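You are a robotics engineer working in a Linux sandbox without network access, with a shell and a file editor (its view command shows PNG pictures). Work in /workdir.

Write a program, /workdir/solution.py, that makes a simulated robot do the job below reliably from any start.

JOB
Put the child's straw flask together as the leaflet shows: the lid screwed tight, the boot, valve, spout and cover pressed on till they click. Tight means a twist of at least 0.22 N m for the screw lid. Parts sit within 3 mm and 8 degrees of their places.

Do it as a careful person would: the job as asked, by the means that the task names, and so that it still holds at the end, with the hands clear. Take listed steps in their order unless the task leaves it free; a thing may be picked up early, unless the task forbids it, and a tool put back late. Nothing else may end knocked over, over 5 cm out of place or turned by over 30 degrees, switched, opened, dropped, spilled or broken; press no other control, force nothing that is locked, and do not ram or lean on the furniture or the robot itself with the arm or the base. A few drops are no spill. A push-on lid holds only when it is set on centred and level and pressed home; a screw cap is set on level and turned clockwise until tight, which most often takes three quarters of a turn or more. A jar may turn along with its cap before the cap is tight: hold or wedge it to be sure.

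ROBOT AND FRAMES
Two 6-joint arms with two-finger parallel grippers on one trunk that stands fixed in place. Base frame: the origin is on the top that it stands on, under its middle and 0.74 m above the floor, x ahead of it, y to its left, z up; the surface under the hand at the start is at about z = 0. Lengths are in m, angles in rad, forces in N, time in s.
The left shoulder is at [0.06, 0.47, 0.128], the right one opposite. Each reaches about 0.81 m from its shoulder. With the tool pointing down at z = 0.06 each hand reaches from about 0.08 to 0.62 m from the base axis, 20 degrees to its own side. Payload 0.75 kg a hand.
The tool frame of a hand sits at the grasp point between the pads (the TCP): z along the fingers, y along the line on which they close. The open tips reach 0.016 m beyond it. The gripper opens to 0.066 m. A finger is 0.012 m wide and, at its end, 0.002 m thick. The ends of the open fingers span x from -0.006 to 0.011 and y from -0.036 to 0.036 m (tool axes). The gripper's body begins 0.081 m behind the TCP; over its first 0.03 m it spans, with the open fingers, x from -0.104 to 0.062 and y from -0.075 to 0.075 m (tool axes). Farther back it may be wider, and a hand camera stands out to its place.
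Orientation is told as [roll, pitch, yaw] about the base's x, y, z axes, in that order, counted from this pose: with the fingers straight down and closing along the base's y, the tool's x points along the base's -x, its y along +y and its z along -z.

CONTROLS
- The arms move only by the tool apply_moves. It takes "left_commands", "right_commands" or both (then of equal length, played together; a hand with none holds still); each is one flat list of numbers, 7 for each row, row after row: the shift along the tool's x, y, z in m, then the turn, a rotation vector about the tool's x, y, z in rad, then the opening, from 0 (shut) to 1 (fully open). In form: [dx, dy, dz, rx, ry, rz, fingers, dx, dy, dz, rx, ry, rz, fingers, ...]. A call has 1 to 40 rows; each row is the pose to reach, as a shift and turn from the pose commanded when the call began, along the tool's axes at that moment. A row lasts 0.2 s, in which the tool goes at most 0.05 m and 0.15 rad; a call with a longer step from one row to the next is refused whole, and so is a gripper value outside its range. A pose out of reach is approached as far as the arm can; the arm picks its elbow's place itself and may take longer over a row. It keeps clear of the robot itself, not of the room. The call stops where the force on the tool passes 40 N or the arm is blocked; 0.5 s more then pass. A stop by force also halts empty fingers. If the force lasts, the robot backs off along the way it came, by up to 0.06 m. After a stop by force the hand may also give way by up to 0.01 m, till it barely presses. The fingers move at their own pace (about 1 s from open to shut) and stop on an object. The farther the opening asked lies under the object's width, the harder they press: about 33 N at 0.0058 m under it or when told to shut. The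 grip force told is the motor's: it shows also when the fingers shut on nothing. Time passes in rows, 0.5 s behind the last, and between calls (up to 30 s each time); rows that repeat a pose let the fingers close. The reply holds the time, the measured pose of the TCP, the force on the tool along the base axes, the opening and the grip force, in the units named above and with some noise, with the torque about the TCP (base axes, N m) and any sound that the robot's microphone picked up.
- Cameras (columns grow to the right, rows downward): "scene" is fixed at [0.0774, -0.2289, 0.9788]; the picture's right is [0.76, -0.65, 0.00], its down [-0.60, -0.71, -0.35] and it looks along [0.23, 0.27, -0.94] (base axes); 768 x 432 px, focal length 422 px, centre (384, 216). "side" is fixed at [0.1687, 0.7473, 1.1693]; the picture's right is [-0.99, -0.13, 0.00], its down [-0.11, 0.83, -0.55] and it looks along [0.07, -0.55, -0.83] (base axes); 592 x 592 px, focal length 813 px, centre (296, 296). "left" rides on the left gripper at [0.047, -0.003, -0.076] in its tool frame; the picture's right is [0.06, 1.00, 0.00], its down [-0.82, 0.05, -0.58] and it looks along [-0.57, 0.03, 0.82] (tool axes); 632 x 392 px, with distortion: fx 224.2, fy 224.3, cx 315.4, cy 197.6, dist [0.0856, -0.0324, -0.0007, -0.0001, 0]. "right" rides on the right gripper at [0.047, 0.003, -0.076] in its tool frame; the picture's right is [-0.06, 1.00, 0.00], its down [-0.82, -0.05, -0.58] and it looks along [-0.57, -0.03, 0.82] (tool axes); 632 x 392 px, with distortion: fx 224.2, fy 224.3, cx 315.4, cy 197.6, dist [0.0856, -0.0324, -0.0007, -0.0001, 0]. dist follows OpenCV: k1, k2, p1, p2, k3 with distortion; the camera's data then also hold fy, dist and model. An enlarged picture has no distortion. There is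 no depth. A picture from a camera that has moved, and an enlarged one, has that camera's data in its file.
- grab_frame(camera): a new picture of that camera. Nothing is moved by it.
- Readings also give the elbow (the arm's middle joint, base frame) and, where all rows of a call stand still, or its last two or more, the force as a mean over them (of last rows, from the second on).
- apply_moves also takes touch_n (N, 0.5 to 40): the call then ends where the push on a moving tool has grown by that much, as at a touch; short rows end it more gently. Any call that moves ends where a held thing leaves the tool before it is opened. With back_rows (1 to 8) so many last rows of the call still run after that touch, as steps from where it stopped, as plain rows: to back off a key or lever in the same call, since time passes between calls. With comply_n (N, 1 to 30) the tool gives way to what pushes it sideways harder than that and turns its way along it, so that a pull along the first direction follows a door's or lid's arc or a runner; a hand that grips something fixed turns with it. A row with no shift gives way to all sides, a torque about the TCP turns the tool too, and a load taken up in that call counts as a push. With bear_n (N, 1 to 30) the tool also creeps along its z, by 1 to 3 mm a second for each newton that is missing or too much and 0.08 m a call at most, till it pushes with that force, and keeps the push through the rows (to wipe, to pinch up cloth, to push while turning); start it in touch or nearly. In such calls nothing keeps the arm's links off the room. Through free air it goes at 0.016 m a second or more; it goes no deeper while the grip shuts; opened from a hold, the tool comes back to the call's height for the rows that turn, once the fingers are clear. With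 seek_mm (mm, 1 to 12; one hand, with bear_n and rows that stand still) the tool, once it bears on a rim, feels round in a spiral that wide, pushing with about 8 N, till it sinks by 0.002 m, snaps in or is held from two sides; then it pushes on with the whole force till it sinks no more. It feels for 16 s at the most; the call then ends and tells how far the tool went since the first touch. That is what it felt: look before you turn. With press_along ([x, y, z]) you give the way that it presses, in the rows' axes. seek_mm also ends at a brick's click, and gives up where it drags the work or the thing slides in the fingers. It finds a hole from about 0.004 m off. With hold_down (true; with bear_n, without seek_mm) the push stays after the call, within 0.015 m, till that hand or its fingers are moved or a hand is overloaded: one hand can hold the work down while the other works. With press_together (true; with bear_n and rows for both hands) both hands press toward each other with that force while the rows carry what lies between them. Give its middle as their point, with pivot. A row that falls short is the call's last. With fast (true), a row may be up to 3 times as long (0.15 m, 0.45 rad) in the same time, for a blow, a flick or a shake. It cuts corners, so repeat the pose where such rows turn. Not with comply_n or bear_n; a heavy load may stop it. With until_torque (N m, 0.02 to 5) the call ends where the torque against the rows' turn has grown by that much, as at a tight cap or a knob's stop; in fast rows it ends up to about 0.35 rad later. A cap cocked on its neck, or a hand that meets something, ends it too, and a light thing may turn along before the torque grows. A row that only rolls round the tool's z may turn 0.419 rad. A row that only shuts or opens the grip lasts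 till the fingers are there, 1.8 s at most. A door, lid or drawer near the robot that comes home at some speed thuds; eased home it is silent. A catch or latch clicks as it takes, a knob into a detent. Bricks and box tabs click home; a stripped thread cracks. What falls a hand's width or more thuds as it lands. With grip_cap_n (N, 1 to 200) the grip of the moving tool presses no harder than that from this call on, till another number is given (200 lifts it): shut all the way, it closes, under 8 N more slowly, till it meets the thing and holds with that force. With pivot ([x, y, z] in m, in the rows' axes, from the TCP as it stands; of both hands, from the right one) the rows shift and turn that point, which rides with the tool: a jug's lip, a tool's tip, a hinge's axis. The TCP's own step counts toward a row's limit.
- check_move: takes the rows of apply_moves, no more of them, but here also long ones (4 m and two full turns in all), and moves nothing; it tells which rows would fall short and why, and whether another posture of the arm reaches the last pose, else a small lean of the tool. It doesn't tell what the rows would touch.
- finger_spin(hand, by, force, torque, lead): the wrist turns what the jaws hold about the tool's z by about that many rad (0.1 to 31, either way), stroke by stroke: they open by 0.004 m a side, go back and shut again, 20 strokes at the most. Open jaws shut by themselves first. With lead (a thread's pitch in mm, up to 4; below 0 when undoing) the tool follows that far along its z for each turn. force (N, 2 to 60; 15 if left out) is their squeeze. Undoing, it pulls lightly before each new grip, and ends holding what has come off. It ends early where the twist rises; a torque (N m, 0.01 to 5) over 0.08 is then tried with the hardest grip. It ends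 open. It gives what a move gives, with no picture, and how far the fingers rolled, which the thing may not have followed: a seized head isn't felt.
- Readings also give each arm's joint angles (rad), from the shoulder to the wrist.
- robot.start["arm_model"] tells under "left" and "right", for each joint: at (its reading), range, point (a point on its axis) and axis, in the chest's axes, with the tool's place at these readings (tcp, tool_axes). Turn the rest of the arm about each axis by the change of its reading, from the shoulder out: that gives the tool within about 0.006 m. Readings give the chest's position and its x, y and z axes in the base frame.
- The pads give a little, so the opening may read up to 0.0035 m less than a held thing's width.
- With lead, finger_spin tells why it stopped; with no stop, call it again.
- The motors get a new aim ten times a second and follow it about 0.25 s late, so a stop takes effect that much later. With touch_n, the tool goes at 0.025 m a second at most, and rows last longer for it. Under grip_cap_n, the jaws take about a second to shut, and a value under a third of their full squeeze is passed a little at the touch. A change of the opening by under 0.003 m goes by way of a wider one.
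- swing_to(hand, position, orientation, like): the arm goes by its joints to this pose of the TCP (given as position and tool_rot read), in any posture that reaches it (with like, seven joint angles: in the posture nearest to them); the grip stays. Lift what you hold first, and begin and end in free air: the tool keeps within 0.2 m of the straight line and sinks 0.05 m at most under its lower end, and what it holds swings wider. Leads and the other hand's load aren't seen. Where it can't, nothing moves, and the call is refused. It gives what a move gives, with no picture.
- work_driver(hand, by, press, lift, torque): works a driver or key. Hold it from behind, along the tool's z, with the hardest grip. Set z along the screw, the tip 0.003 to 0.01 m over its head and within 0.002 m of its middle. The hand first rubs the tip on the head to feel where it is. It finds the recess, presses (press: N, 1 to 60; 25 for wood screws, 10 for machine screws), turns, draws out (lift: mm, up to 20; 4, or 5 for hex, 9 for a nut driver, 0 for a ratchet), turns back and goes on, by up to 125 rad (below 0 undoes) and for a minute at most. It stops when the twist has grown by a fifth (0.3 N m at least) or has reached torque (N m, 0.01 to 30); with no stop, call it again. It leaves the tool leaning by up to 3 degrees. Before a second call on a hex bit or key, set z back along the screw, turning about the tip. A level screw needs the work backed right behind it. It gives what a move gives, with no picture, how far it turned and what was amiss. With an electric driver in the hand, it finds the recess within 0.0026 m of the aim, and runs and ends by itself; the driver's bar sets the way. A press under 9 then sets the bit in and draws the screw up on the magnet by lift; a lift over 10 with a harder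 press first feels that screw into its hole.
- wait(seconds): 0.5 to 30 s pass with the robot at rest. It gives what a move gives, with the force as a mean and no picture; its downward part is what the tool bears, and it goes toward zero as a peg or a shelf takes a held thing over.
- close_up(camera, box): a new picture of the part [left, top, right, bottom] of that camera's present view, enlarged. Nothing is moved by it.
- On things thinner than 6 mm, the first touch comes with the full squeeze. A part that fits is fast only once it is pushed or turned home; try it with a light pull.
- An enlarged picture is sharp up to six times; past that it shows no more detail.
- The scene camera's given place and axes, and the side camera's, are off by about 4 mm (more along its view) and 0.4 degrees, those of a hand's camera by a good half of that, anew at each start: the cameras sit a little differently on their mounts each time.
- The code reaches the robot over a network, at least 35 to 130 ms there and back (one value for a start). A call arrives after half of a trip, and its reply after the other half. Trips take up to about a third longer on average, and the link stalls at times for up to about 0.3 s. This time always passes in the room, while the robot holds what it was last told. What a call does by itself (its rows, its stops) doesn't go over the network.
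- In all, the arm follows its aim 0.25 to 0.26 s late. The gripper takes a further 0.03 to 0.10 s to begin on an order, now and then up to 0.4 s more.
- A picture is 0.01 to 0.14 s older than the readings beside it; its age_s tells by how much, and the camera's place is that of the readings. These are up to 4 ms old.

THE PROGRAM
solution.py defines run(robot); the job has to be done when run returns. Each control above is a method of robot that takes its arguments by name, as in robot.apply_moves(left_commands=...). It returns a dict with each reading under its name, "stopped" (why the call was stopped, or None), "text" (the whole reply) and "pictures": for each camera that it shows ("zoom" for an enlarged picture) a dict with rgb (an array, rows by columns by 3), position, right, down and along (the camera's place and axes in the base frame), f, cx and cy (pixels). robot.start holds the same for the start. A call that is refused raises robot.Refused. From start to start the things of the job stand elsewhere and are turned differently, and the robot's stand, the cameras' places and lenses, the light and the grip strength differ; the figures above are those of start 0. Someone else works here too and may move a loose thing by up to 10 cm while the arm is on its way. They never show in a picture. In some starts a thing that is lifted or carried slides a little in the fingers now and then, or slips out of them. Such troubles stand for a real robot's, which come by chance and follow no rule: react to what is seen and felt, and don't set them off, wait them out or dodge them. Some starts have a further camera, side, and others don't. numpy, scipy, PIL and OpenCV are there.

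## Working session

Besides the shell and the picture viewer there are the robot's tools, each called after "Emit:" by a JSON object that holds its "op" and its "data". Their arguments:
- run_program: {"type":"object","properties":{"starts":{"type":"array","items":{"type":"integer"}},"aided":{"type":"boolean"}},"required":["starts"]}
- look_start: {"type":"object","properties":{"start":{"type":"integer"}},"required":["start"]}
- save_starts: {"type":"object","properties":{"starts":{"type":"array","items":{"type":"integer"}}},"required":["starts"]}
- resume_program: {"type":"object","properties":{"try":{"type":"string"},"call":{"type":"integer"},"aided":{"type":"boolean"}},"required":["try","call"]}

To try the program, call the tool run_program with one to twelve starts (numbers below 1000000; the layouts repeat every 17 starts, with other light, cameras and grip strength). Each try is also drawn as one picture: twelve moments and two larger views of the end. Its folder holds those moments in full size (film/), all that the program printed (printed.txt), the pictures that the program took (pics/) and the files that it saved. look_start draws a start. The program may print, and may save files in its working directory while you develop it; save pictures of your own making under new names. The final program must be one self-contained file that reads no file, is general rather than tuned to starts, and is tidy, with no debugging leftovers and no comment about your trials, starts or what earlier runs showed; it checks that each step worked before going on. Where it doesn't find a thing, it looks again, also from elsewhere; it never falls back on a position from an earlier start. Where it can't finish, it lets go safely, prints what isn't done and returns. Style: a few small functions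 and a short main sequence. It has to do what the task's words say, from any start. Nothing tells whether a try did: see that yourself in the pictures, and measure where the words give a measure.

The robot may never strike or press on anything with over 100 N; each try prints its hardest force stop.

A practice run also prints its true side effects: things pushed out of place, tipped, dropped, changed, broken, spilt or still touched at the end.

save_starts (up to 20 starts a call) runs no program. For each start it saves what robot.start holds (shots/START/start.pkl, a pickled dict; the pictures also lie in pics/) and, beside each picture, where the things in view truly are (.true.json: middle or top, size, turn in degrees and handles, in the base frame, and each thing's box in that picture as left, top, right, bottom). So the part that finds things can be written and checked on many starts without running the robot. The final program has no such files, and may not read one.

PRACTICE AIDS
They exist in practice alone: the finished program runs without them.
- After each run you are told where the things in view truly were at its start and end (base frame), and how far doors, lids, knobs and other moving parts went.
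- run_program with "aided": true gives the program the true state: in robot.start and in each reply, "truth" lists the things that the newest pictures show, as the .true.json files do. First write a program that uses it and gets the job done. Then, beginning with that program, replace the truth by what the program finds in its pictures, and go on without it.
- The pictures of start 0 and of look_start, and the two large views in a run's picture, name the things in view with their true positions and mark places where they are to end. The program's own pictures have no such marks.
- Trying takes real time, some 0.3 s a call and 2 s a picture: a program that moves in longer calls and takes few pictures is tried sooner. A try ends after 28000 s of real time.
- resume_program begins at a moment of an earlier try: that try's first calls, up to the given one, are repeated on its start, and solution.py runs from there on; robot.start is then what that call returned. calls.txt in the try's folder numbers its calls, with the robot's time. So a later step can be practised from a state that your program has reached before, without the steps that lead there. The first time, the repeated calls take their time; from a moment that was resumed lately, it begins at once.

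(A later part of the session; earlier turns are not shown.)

View /workdir/tmp/m0.png

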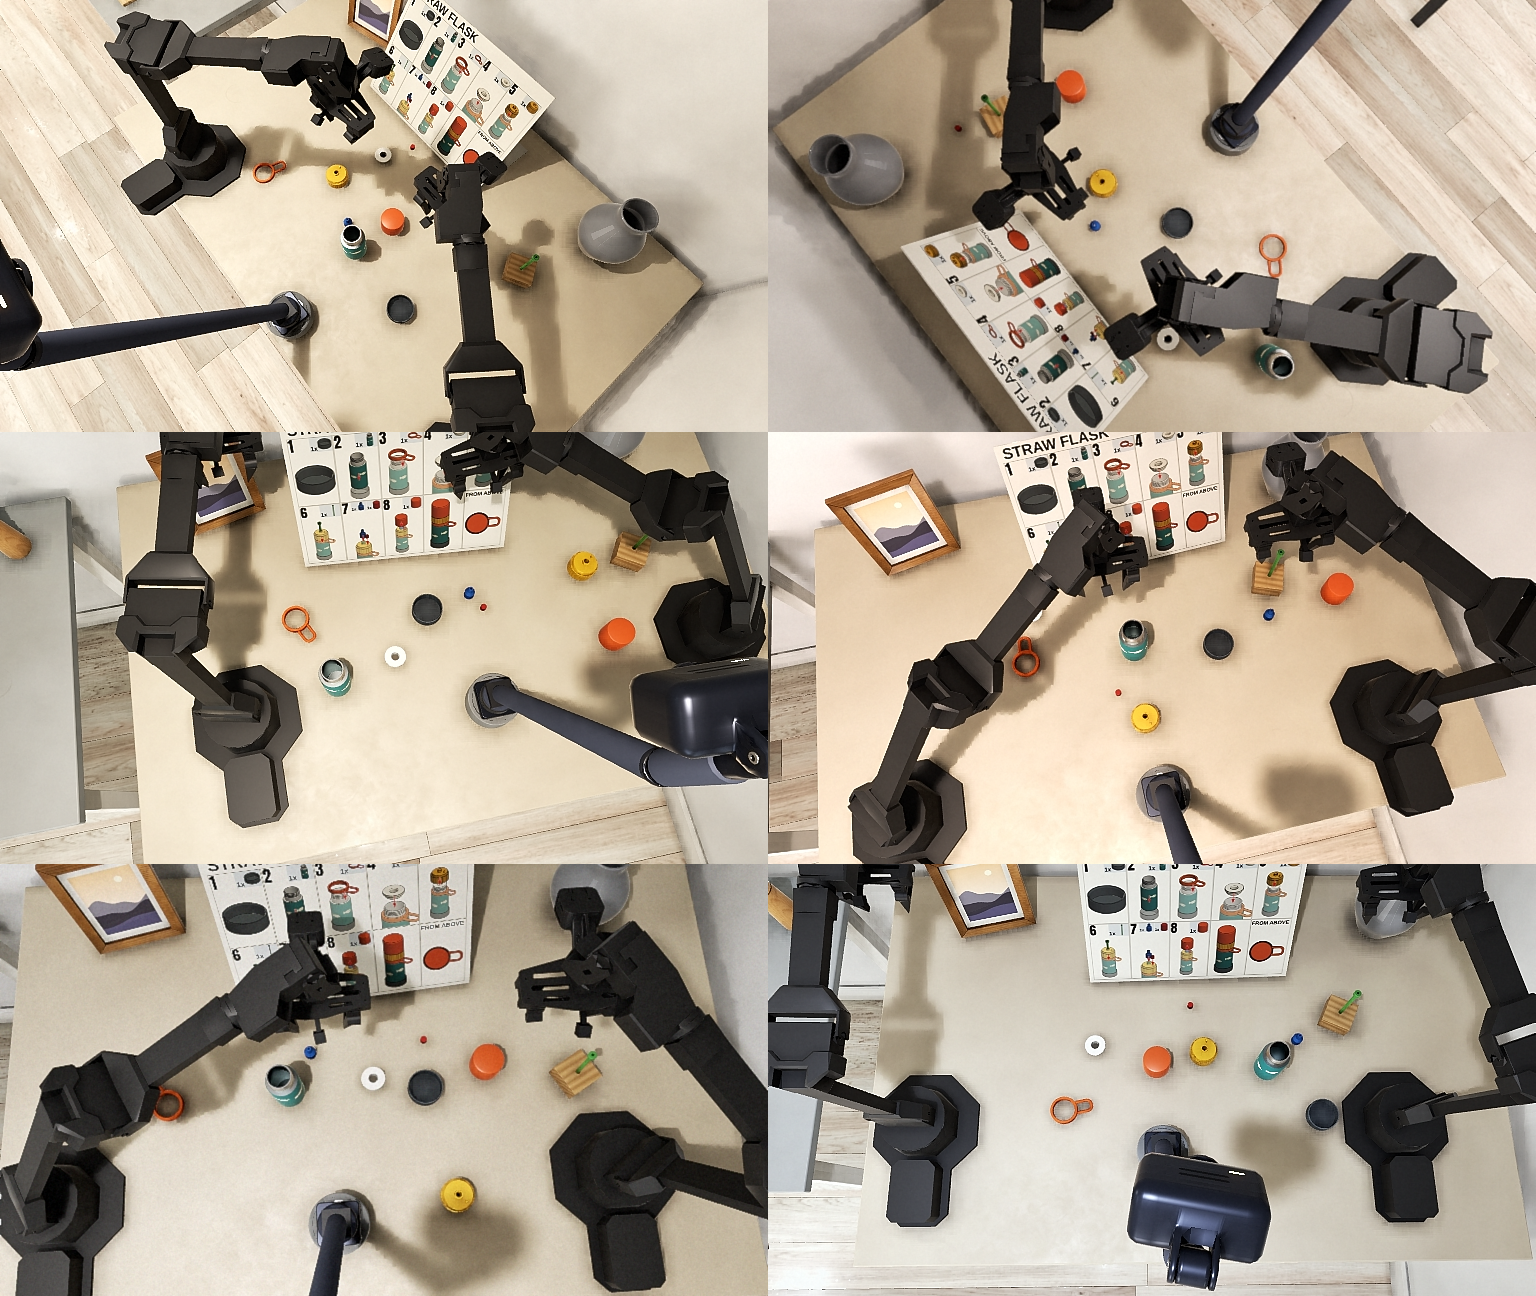

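View /workdir/tmp/m1.png

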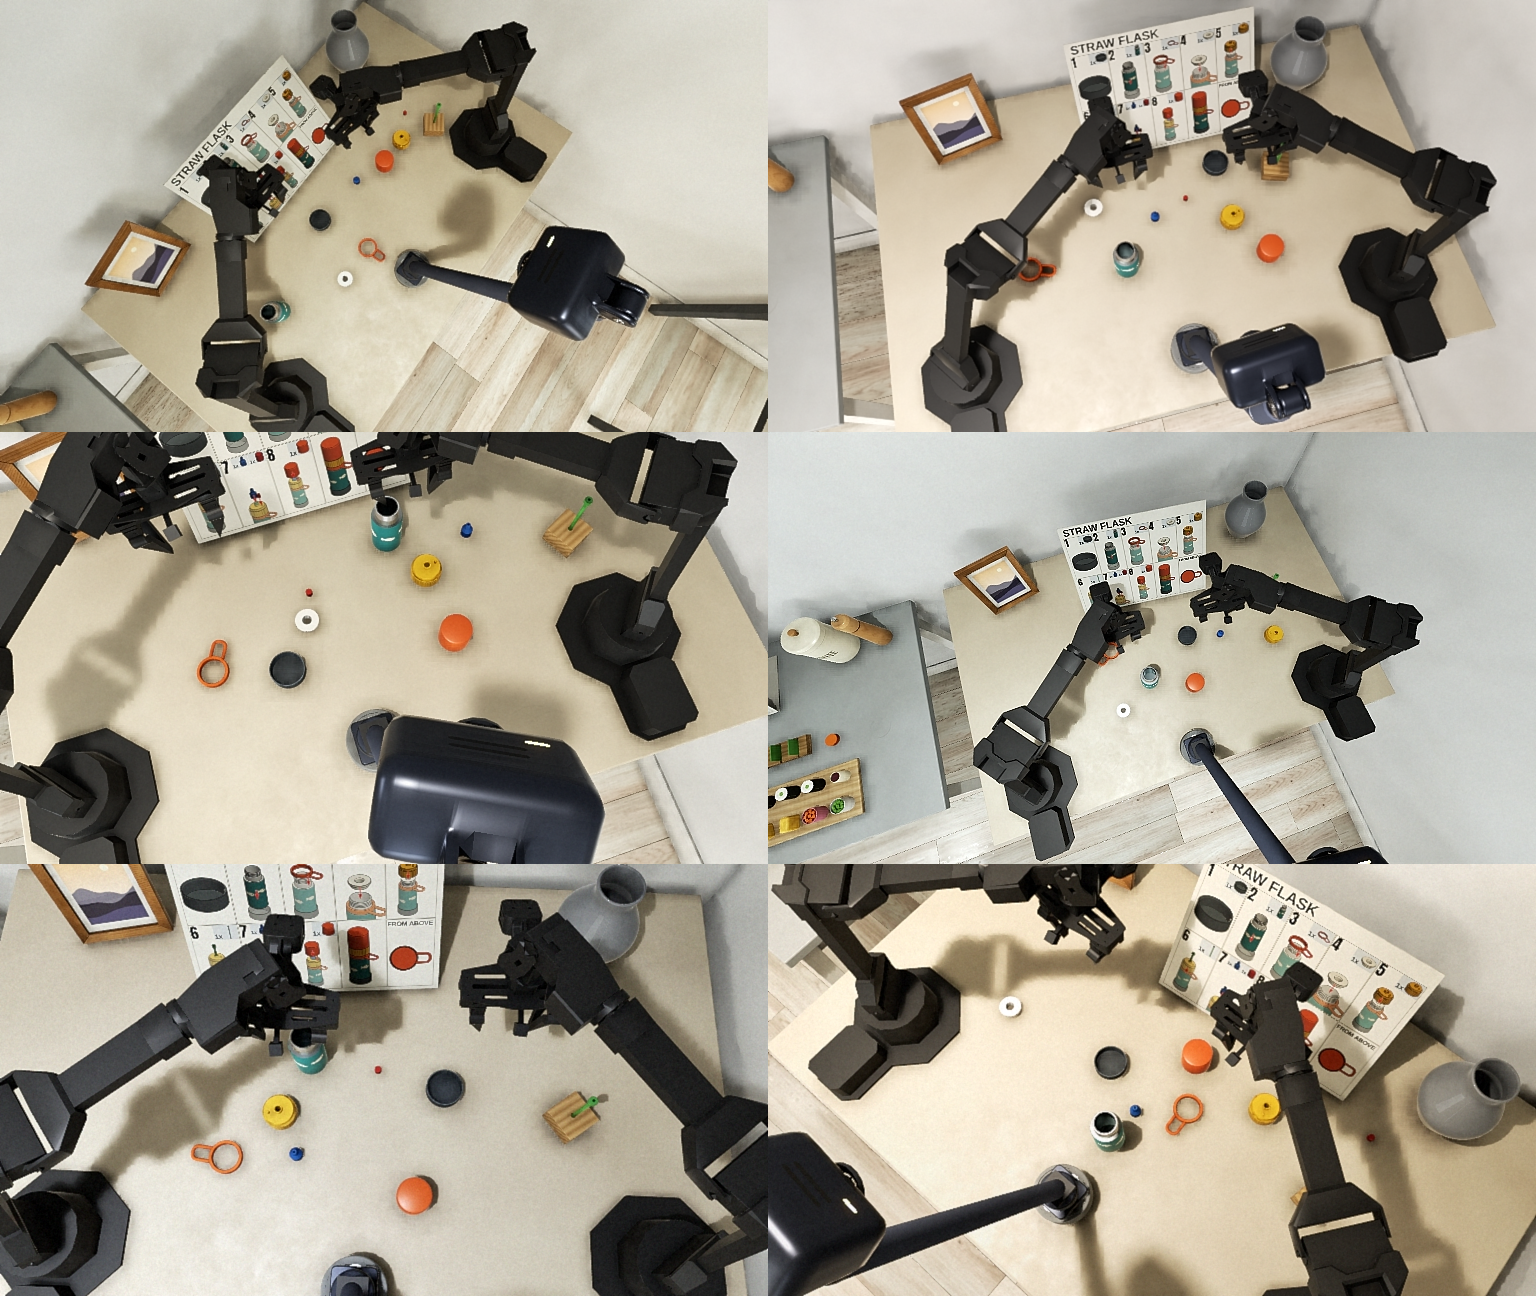

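View /workdir/tmp/m2.png

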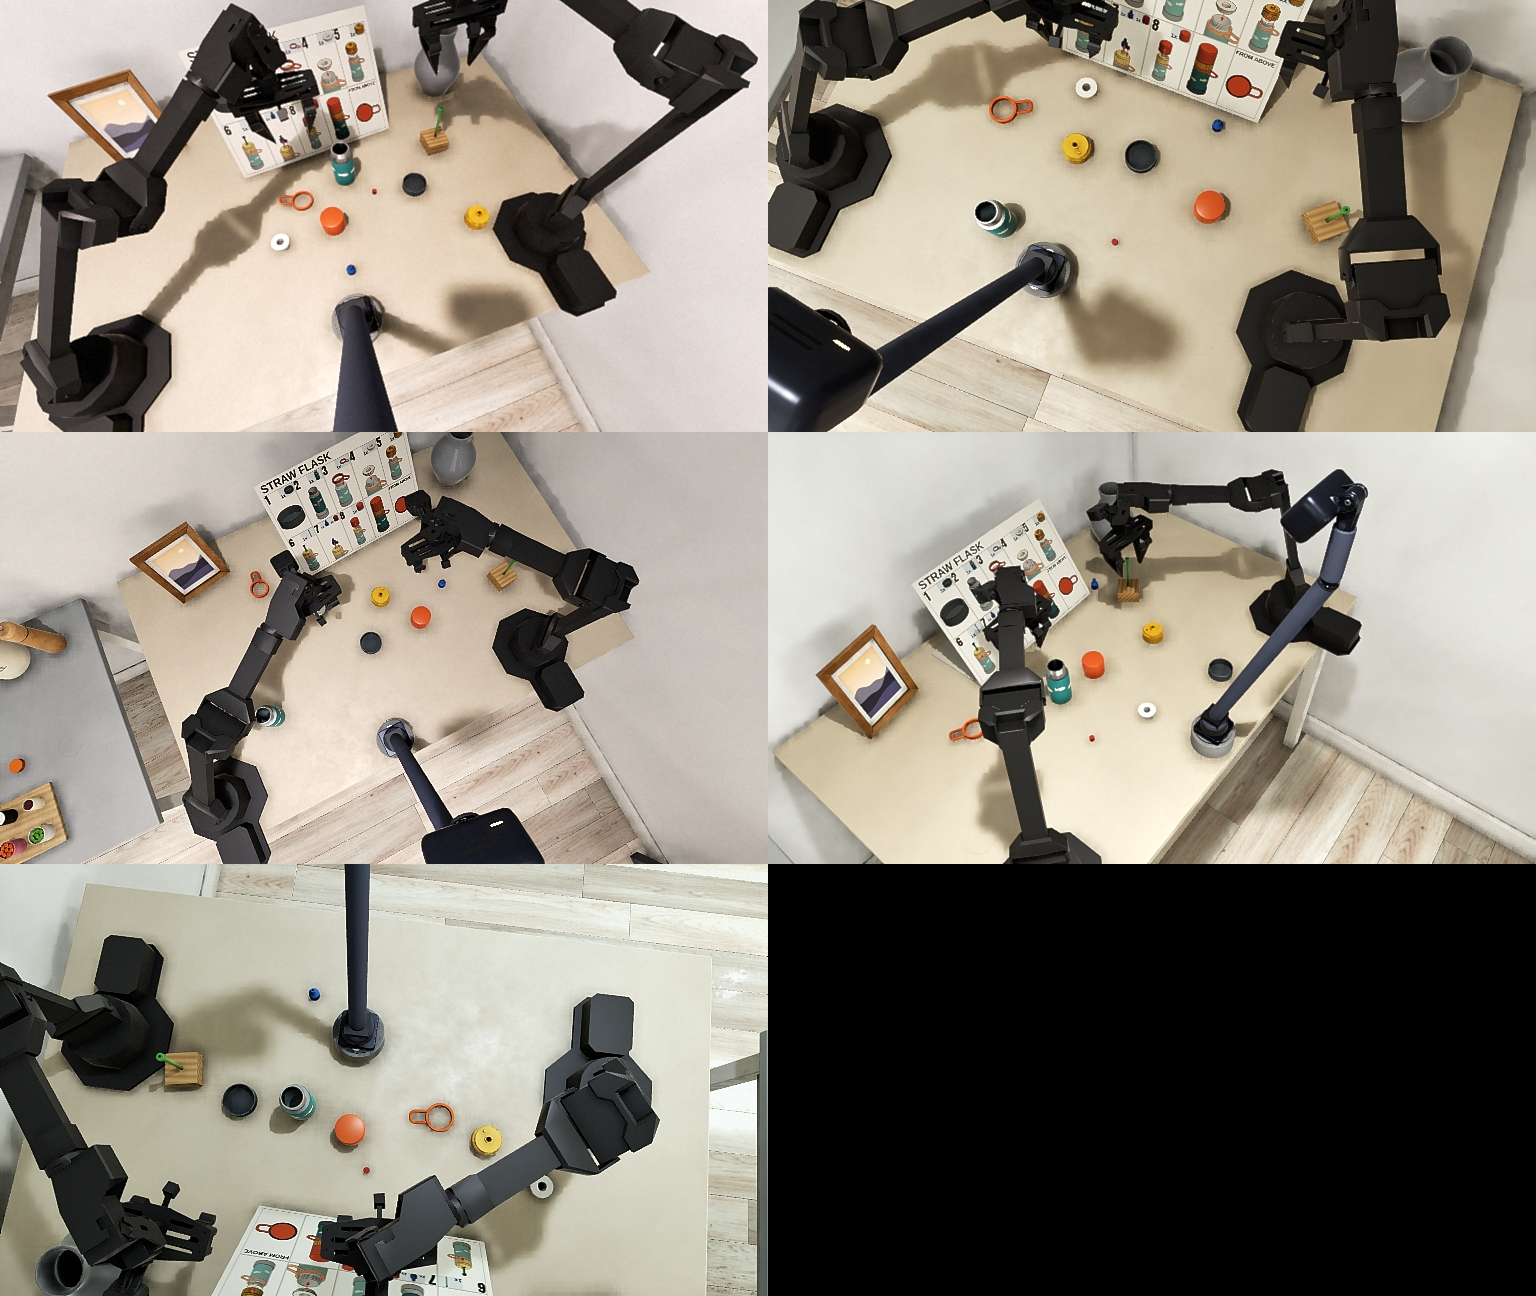

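```bash
cd /workdir; cat > solution.py <<'E'
import numpy as np, os, time
def run(robot):
    print(os.getcwd(), os.listdir('.'))
    print([a for a in dir(robot) if not a.startswith('_')])
    t=time.time()
    r=robot.close_up(camera='scene', box=[315,0,530,121]); print(r['text'], time.time()-t)
    print({k:(v if k!='rgb' else v.shape) for k,v in r['pictures']['zoom'].items()})
    for b in ([310,0,400,60],[380,0,470,60],[450,0,540,60],[310,55,400,120],[380,55,470,120],[450,55,540,120]):
        r=robot.close_up(camera='scene', box=b)
    for th in robot.start['truth'] if isinstance(robot.start['truth'],list) else []:
        print(th)
    print(robot.start['truth'])
    for (u,v) in ((302,246),(327,181),(389,197),(436,187),(422,141),(507,195),(553,248),(572,145)):
        r=robot.close_up(camera='scene', box=[u-36,v-30,u+36,v+30])
        print({k:(v if k!='rgb' else v.shape) for k,v in r['pictures']['zoom'].items()})
    t=time.time()
    r=robot.apply_moves(left_commands=[0,0,-0.02,0,0,0,1]); print(r['text'], list(r['pictures']), time.time()-t)
E
```

```text
(no output)
```

Emit:
{"op": "run_program", "data": {"starts": [5], "aided": true}}

```text
start 5: the program ran to its end; ended at 2 s after 16 calls; force stops 0; side effects: none; picture: runs/002_start5/film.png
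truly, at the start (base frame, m): rubber flask boot middle [0.074, -0.323, 0.011], turned 82.0 degrees; carrying ring middle [0.092, 0.181, 0.005], turned -78.0 degrees; mouth seal middle [0.224, 0.136, 0.006], turned -130.0 degrees; drinking straw middle [0.284, -0.371, 0.07], turned 60.0 degrees; small steel flask middle [0.176, -0.219, 0.058], turned -20.0 degrees; screw lid middle [0.207, -0.088, 0.019], turned -15.0 degrees; air valve middle [0.312, -0.064, 0.006], turned 51.0 degrees; drinking spout middle [0.235, -0.284, 0.017], turned -113.0 degrees; spout cover middle [0.183, 0.009, 0.023], turned -170.0 degrees; photo frame middle [0.533, 0.361, 0.104], turned -78.0 degrees; round vase middle [0.51, -0.48, 0.095], turned -70.0 degrees; straw holder middle [0.284, -0.371, 0.018], turned -114.0 degrees; straw flask leaflet middle [0.469, -0.058, 0.133], turned -88.0 degrees; salt mill middle [0.52, 0.8, 0.09], turned -90.0 degrees
truly, at the end (base frame, m): rubber flask boot middle [0.074, -0.323, 0.011], turned 82.0 degrees; carrying ring middle [0.092, 0.181, 0.005], turned -78.0 degrees; mouth seal middle [0.224, 0.136, 0.006], turned -130.0 degrees; drinking straw middle [0.284, -0.371, 0.07], turned 60.0 degrees; small steel flask middle [0.176, -0.219, 0.058], turned -20.0 degrees; screw lid middle [0.207, -0.088, 0.019], turned -15.0 degrees; air valve middle [0.312, -0.064, 0.006], turned 51.0 degrees; drinking spout middle [0.235, -0.284, 0.017], turned -113.0 degrees; spout cover middle [0.183, 0.009, 0.023], turned -170.0 degrees; photo frame middle [0.533, 0.361, 0.104], turned -78.0 degrees; round vase middle [0.51, -0.48, 0.095], turned -70.0 degrees; straw holder middle [0.284, -0.371, 0.018], turned -114.0 degrees; straw flask leaflet middle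 [0.469, -0.058, 0.133], turned -88.0 degrees; salt mill middle [0.52, 0.8, 0.09], turned -90.0 degrees
685,  0.0103, -0.2487]), 'along': array([ 0.2487, -0.0027, -0.9686]), 'f': 4019.4, 'cx': 794.4, 'cy': 468.0, 'age_s': 0.041, 'rgb': (432, 768, 3)}
{'position': array([-0.1329,  0.0303,  1.1193]), 'right': array([-0.0107, -0.9999,  0.    ]), 'down': array([-0.9685,  0.0103, -0.2487]), 'along': array([ 0.2487, -0.0027, -0.9686]), 'f': 4019.4, 'cx': 348.0, 'cy': 352.8, 'age_s': 0.031, 'rgb': (432, 768, 3)}
{'position': array([-0.1329,  0.0303,  1.1193]), 'right': array([-0.0107, -0.9999,  0.    ]), 'down': array([-0.9685,  0.0103, -0.2487]), 'along': array([ 0.2487, -0.0027, -0.9686]), 'f': 4019.4, 'cx': 9.6, 'cy': 424.8, 'age_s': 0.034, 'rgb': (432, 768, 3)}
{'position': array([-0.1329,  0.0303,  1.1193]), 'right': array([-0.0107, -0.9999,  0.    ]), 'down': array([-0.9685,  0.0103, -0.2487]), 'along': array([ 0.2487, -0.0027, -0.9686]), 'f': 4019.4, 'cx': 110.4, 'cy': 756.0, 'age_s': 0.014, 'rgb': (432, 768, 3)}
{'position': array([-0.1329,  0.0303,  1.1193]), 'right': array([-0.0107, -0.9999,  0.    ]), 'down': array([-0.9685,  0.0103, -0.2487]), 'along': array([ 0.2487, -0.0027, -0.9686]), 'f': 4019.4, 'cx': -501.6, 'cy': 367.2, 'age_s': 0.037, 'rgb': (432, 768, 3)}
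{'position': array([-0.1329,  0.0303,  1.1193]), 'right': array([-0.0107, -0.9999,  0.    ]), 'down': array([-0.9685,  0.0103, -0.2487]), 'along': array([ 0.2487, -0.0027, -0.9686]), 'f': 4019.4, 'cx': -832.8, 'cy': -14.4, 'age_s': 0.041, 'rgb': (432, 768, 3)}
{'position': array([-0.1329,  0.0303,  1.1193]), 'right': array([-0.0107, -0.9999,  0.    ]), 'down': array([-0.9685,  0.0103, -0.2487]), 'along': array([ 0.2487, -0.0027, -0.9686]), 'f': 4019.4, 'cx': -969.6, 'cy': 727.2, 'age_s': 0.021, 'rgb': (432, 768, 3)}
clock: 2.2
left_position: [0.395, 0.4696, 0.2876]
left_tool_rot: [0.004, 0.0, 0.002]
left_force: [-3.8, 0.0, -3.2]
left_wrist_torque: [0.01, -0.14, 0.03]
left_opening: 0.066
left_finger_force: 0.1
left_joint angles: [0.003, -0.065, 0.0, 1.447, -0.003, 1.759, 0.003]
left_elbow: [0.0999, 0.47, 0.431]
right_position: [0.3663, -0.3792, 0.2706]
right_tool_rot: [0.0, 0.01, 0.002]
right_force: [0.4, 0.4, 1.3]
right_wrist_torque: [-0.08, 0.09, -0.01]
right_opening: 0.066
right_finger_force: 0.0
right_joint angles: [0.286, -0.119, 0.0, 1.564, 0.003, 1.705, 0.284]
right_elbow: [0.083, -0.4629, 0.4331]
left joints allow a turn about the tool's z of: [2.967, -2.967]
chest position: [-0.0001, -0.0001, 0.1282]
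chest axes: [[1.0, 0.0, 0.0], [0.0, 1.0, 0.0], [0.0, 0.0, 1.0]] [] 0.8424041271209717
```

```bash
cd /workdir; ls -R runs | head -70; head -c 2500 runs/002_start5/printed.txt; cat runs/002_start5/calls.txt
```

```text
runs:
002_start5

runs/002_start5:
calls.txt
film
film.png
pics
printed.txt
solution.py

runs/002_start5/film:
00_0s.png
01_0s.png
02_0s.png
03_0s.png
04_0s.png
05_0s.png
06_2s.png
07_2s.png
08_2s.png
09_2s.png
10_2s.png
11_2s.png

runs/002_start5/pics:
000_left.json
000_left.png
000_right.json
000_right.png
000_scene.json
000_scene.png
000_side.json
000_side.png
001_zoom.json
001_zoom.png
002_zoom.json
002_zoom.png
003_zoom.json
003_zoom.png
004_zoom.json
004_zoom.png
005_zoom.json
005_zoom.png
006_zoom.json
006_zoom.png
007_zoom.json
007_zoom.png
008_zoom.json
008_zoom.png
009_zoom.json
009_zoom.png
010_zoom.json
010_zoom.png
011_zoom.json
011_zoom.png
012_zoom.json
012_zoom.png
013_zoom.json
013_zoom.png
014_zoom.json
014_zoom.png
015_zoom.json
015_zoom.png
/workdir/runs/002_start5 ['.link', 'solution.py', 'printed.txt', 'pics']
['Refused', 'start']
3.57 times; it has an f, cx and cy of its own 1.1034352779388428
{'position': array([-0.1329,  0.0303,  1.1193]), 'right': array([-0.0107, -0.9999,  0.    ]), 'down': array([-0.9685,  0.0103, -0.2487]), 'along': array([ 0.2487, -0.0027, -0.9686]), 'f': 1993.1, 'cx': 246.5, 'cy': 771.2, 'age_s': 0.021, 'rgb': (432, 768, 3)}
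{'name': 'rubber flask boot', 'centre': [0.074, -0.323, 0.011], 'size': [0.062, 0.062, 0.022], 'yaw': 82.0, 'tilt': 0, 'foot_top_z': [0.0, 0.022]}
{'name': 'carrying ring', 'centre': [0.092, 0.181, 0.005], 'size': [0.089, 0.055, 0.01], 'yaw': -78.0, 'tilt': 0, 'foot_top_z': [0.0, 0.01]}
{'name': 'mouth seal', 'centre': [0.224, 0.136, 0.006], 'size': [0.042, 0.042, 0.012], 'yaw': -130.0, 'tilt': 0, 'foot_top_z': [0.0, 0.012]}
{'name': 'drinking straw', 'centre': [0.284, -0.371, 0.07], 'size': [0.014, 0.014, 0.13], 'yaw': 60.0, 'tilt': 0, 'foot_top_z': [0.005, 0.135]}
{'name': 'small steel flask', 'centre': [0.176, -0.219, 0.058], 'size': [0.055, 0.055, 0.116], 'yaw': -20.0, 'tilt': 0, 'foot_top_z': [0.0, 0.116]}
{'name': 'screw lid', 'centre': [0.207, -0.088, 0.019], 'size': [0.056, 0.056, 0.038], 'yaw': -15.0, 'tilt': 0, 'foot_top_z': [0.0, 0.038]}
{'name': 'air valve', 'centre': [0.312, -0.064, 0.006], 'size': [0.012, 0.012, 0.012], 'yaw': 51.0, 'tilt': 0, 'foot_top_z': [0.0, 0.012]}
{'name': 'drinking spout', 'centre': [0.235, -0.284, 0.017], 'size': [0.021, 0.021, 0.033], 'yaw': -113.0, 'tilt': 0, 'foot_top_z': [0.0, 0.033]}
{'name': 'spout cover', 'centre': [0.183, 0.009, 0.023], 'size': [0.056, 0.056, 0.046], 'yaw': -170.0, 'tilt': 0, 'foot_top_z': [0.0, 0.046]}
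{'name': 'photo frame', 'centre': [0.533, 0.361, 0.104], 'size': [0.165, 0.085, 0.209], 'yaw': -78.0, 'tilt': 1, 'foot_top_z': [-0.002, 0.209]}
{'name': 'round vase', 'centre': [0.51, -0.48, 0.095], 'size': [0.138, 0.136, 0.19], 'yaw': -70.0, 'tilt': 0, 'foot_top_z': [0.0, 0.19]}
{'name': 'straw holder', 'centre': [0.284, -0.371, 0.018], 'size': [0.06, 0.06, 0.036], 'yaw': -114.0, 'tilt': 0, 'foot_top_z': [0.0, 0.036]}
{'name': 'straw flask leaflet', 'centre': [0.469, -0.058, 0.133], 'size': [0.42, 0.193, 0.265], 'yaw': -88.0, 'tilt': 0, 'foot_top_z': [0.0, 0.265]}
{'name': 'salt mill', 'centre': [0.52, 0.8, 0.09], 'size': [0.056, 0.056, 0.18], 'yaw': -90.0, 'tilt': 0, 'foot_top_z': [0.0, 0.18]}
[{'name': 'rubber flask boot', 'centre': [0.074, -0.323, 0.011], 'size': [0.062, 0.062, 1 0.1 s close_up
2 0.2 s close_up
3 0.2 s close_up
4 0.4 s close_up
5 0.5 s close_up
6 0.5 s close_up
7 0.6 s close_up
8 0.7 s close_up
9 0.8 s close_up
10 0.9 s close_up
11 1.1 s close_up
12 1.1 s close_up
13 1.2 s close_up
14 1.3 s close_up
15 1.4 s close_up
16 2.2 s apply_moves
```

View /workdir/runs/002_start5/pics/001_zoom.png

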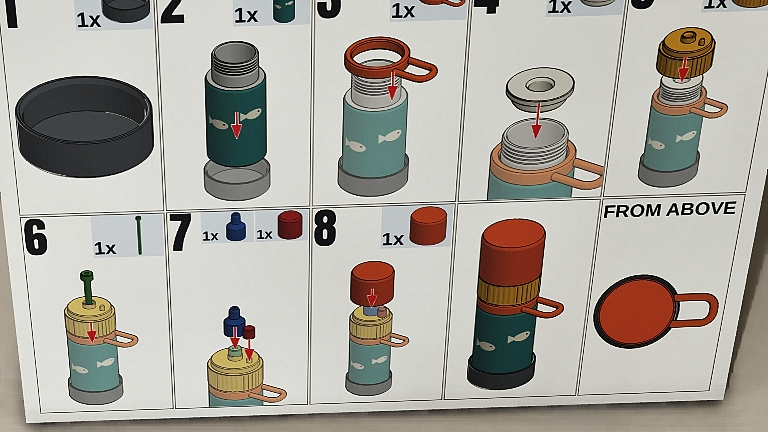

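```bash
cd /workdir; cat > mont.py <<'E'
import sys
from PIL import Image, ImageDraw
def mont(out, files, cols=2, scale=1.0, label=True):
    ims=[Image.open(f).convert('RGB') if isinstance(f,str) else f for f in files]
    ims=[im.resize((int(im.width*scale),int(im.height*scale)),Image.LANCZOS) for im in ims]
    w=max(i.width for i in ims);h=max(i.height for i in ims)
    rows=(len(ims)+cols-1)//cols
    W=Image.new('RGB',(w*cols,h*rows))
    d=ImageDraw.Draw(W)
    for i,im in enumerate(ims):
        W.paste(im,((i%cols)*w,(i//cols)*h))
        if label and isinstance(files[i],str): d.text(((i%cols)*w+3,(i//cols)*h+3),files[i].split('/')[-1],fill=(255,0,255))
    W.save(out)
if __name__=='__main__':
    mont(sys.argv[1],sys.argv[4:],int(sys.argv[2]),float(sys.argv[3]))
E
P=runs/002_start5/pics; python3 mont.py tmp/a.png 2 1 $P/00[2-7]_zoom.png;  python3 mont.py tmp/b.png 2 1 $P/00[89]_zoom.png $P/01?_zoom.png
```

```text
(no output)
```

View /workdir/tmp/a.png

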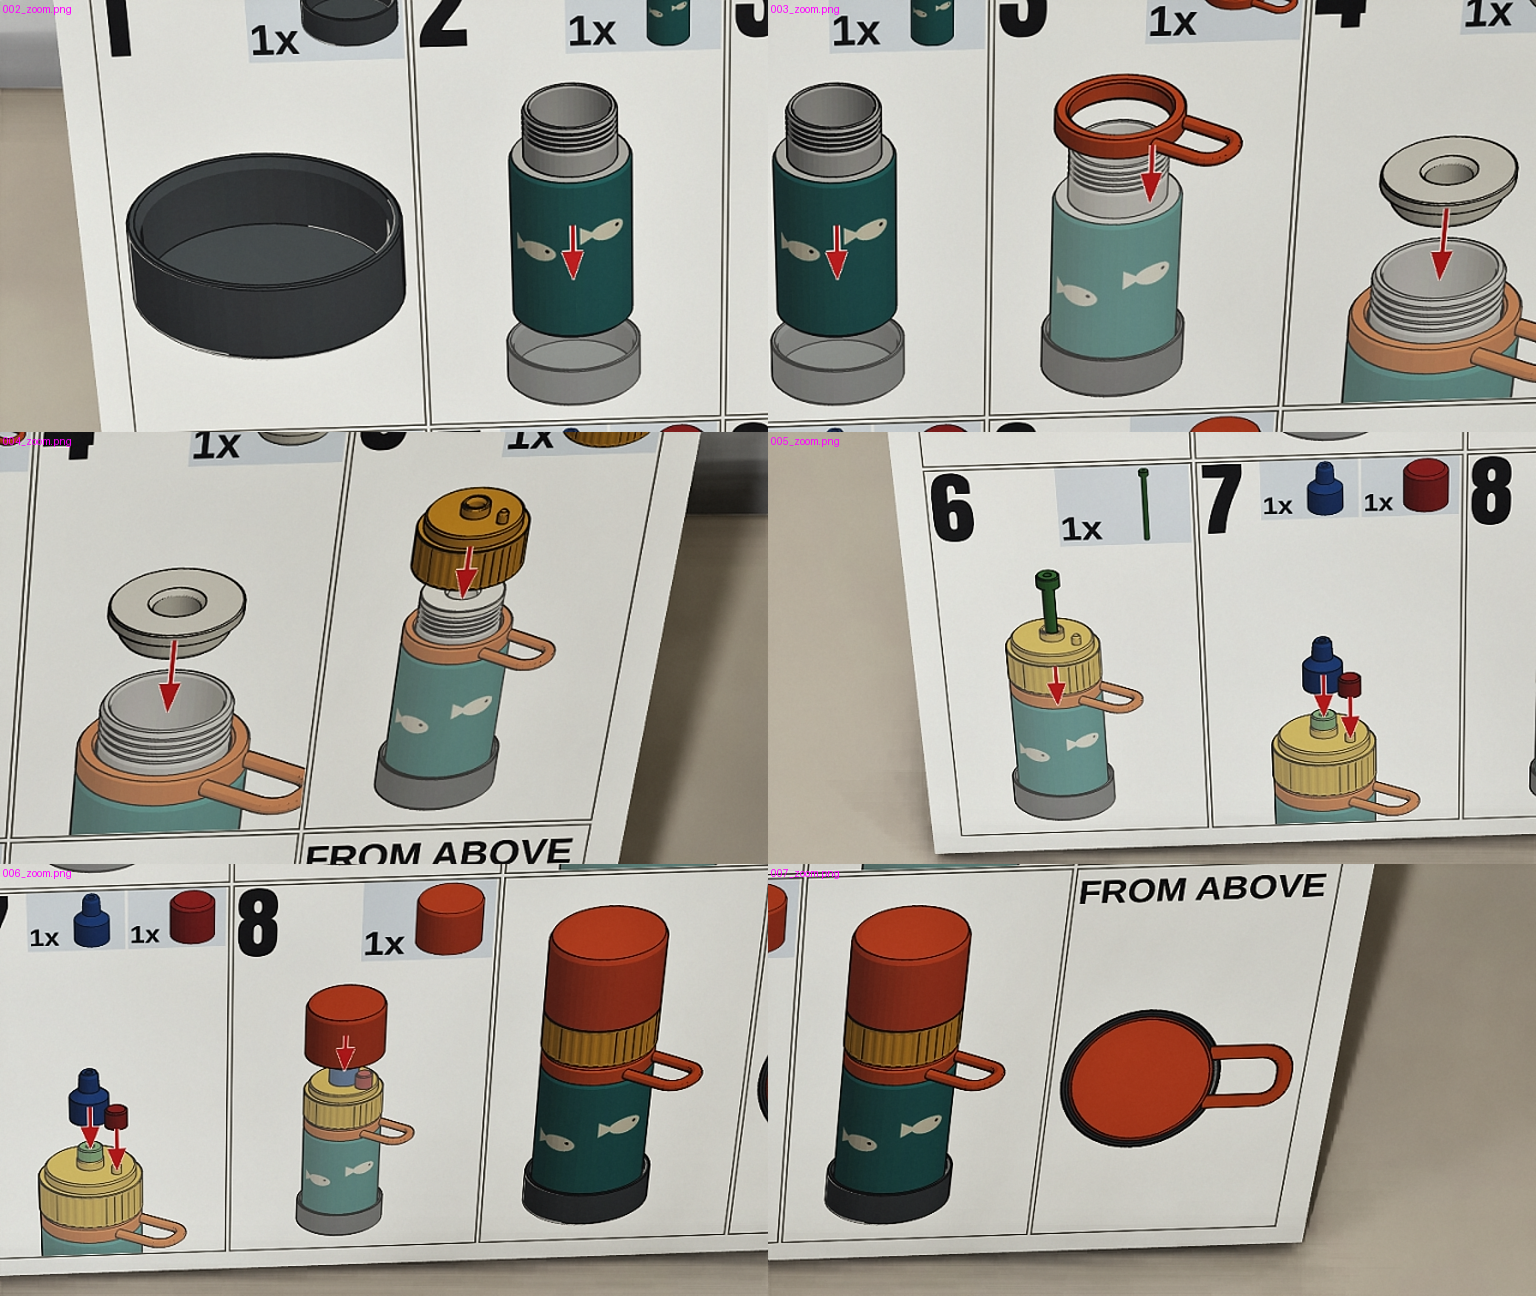

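View /workdir/tmp/b.png

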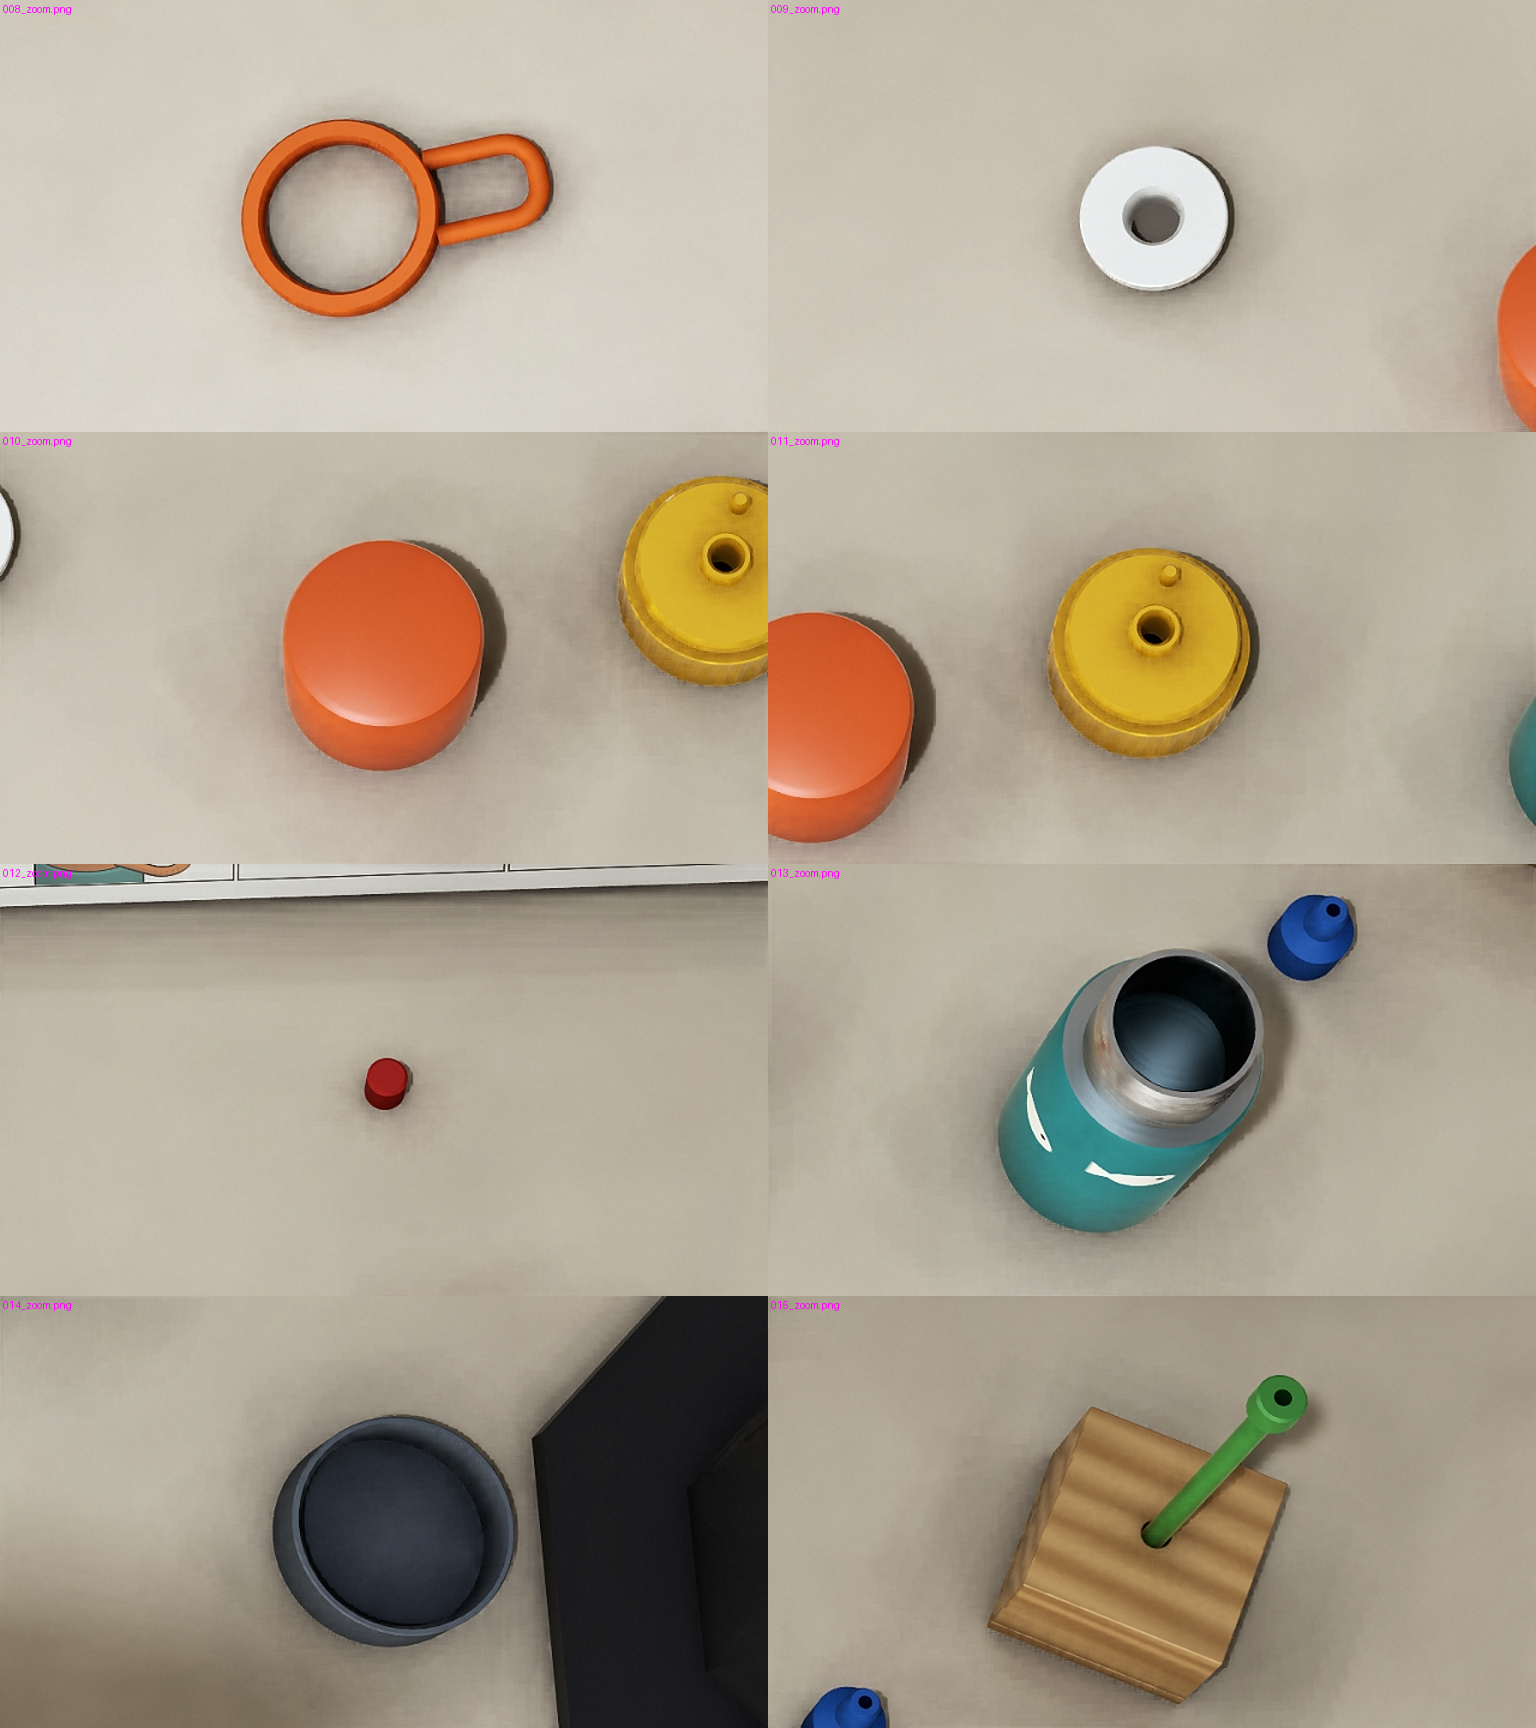

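Emit:
{"op": "look_start", "data": {"start": 5}}

```text
clock: 0.0
left_position: [0.3965, 0.4698, 0.267]
left_tool_rot: [0.004, 0.007, 0.002]
left_force: [1.0, -0.2, 1.0]
left_wrist_torque: [-0.03, 0.03, -0.01]
left_opening: 0.066
left_finger_force: 0.1
left_joint angles: [0.003, -0.065, 0.0, 1.517, -0.003, 1.696, 0.003]
left_elbow: [0.0999, 0.47, 0.431]
right_position: [0.3664, -0.3793, 0.2707]
right_tool_rot: [0.0, 0.009, 0.002]
right_force: [-0.3, -0.3, 0.1]
right_wrist_torque: [0.01, 0.02, -0.02]
right_opening: 0.066
right_finger_force: 0.0
right_joint angles: [0.286, -0.119, 0.0, 1.564, 0.002, 1.705, 0.284]
right_elbow: [0.083, -0.4629, 0.4331]
chest position: [-0.0001, -0.0001, 0.1282]
chest axes: [[1.0, 0.0, 0.0], [0.0, 1.0, 0.0], [0.0, 0.0, 1.0]]
pictures: runs/003_start5/pics/000_scene.png, runs/003_start5/pics/000_right.png, runs/003_start5/pics/000_left.png, runs/003_start5/pics/000_side.png
```

```bash
cd /workdir; mkdir -p dev; cat > dev/base.py <<'E'
import numpy as np, pickle, time
from scipy.spatial.transform import Rotation as Rot
R0=np.diag([-1.,1,-1])
def rpy2R(r): return Rot.from_euler('xyz',r).as_matrix()@R0
def R2rpy(R): return Rot.from_matrix(R@R0).as_euler('xyz')
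class Rec:
    """Logs every call and reply."""
    def __init__(s,robot):
        s.r=robot; s.log=[('start',{},s.slim(robot.start))]; s.last=robot.start; s.start=robot.start; s.Refused=robot.Refused
    def slim(s,r):
        d=dict(r); d['pictures']={c:{k:v for k,v in p.items() if k!='rgb'} for c,p in r.get('pictures',{}).items()}; return d
    def __getattr__(s,n):
        def f(**k):
            r=getattr(s.r,n)(**k); s.log.append((n,k,s.slim(r)))
            if 'left_position' in r: s.last=r
            return r
        return f
    def save(s): pickle.dump(s.log,open('log.pkl','wb'))
def pose(r,h): return np.array(r[h+'_position']),rpy2R(r[h+'_tool_rot'])
E
cat > solution.py <<'E'
import sys; sys.path.insert(0,'/workdir/dev')
from base import *
np.set_printoptions(precision=4,suppress=True,linewidth=200)
def run(robot):
    rb=Rec(robot)
    try: main(rb)
    finally: rb.save()
def main(rb):
    t=time.time()
    r=rb.check_move(left_commands=[0.15,-0.3,0.1,0,0,0,1]); print(r['text'],[k for k in r],time.time()-t)
    r=rb.check_move(left_commands=[0.15,-0.8,0.1,0,0,0,1]); print(r['text'],time.time()-t)
    r=rb.swing_to(hand='left',position=[0.2,0.14,0.15],orientation=[0,0,-1.0]); print(r['text'],time.time()-t)
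    r=rb.grab_frame(camera='left'); print(r['text'],[k for k in r],time.time()-t)
    r=rb.grab_frame(camera='scene')
    r=rb.close_up(camera='side',box=[150,200,450,500])
    def st(r): print(r['clock'],np.array(r['left_position']),r['left_tool_rot'],r['left_joint angles'],r['left_force'],round(time.time()-t,1))
    r=rb.wait(seconds=2); st(r)
    for ax in range(3):
        for sg in (1,-1,1):
            print('axis',ax,sg)
            for i in range(8 if sg<0 else 5):
                row=[0]*6+[1]; row[ax]=0.002*sg
                r=rb.apply_moves(left_commands=row); st(r)
            rb.grab_frame(camera='left')
E
```

```text
(no output)
```

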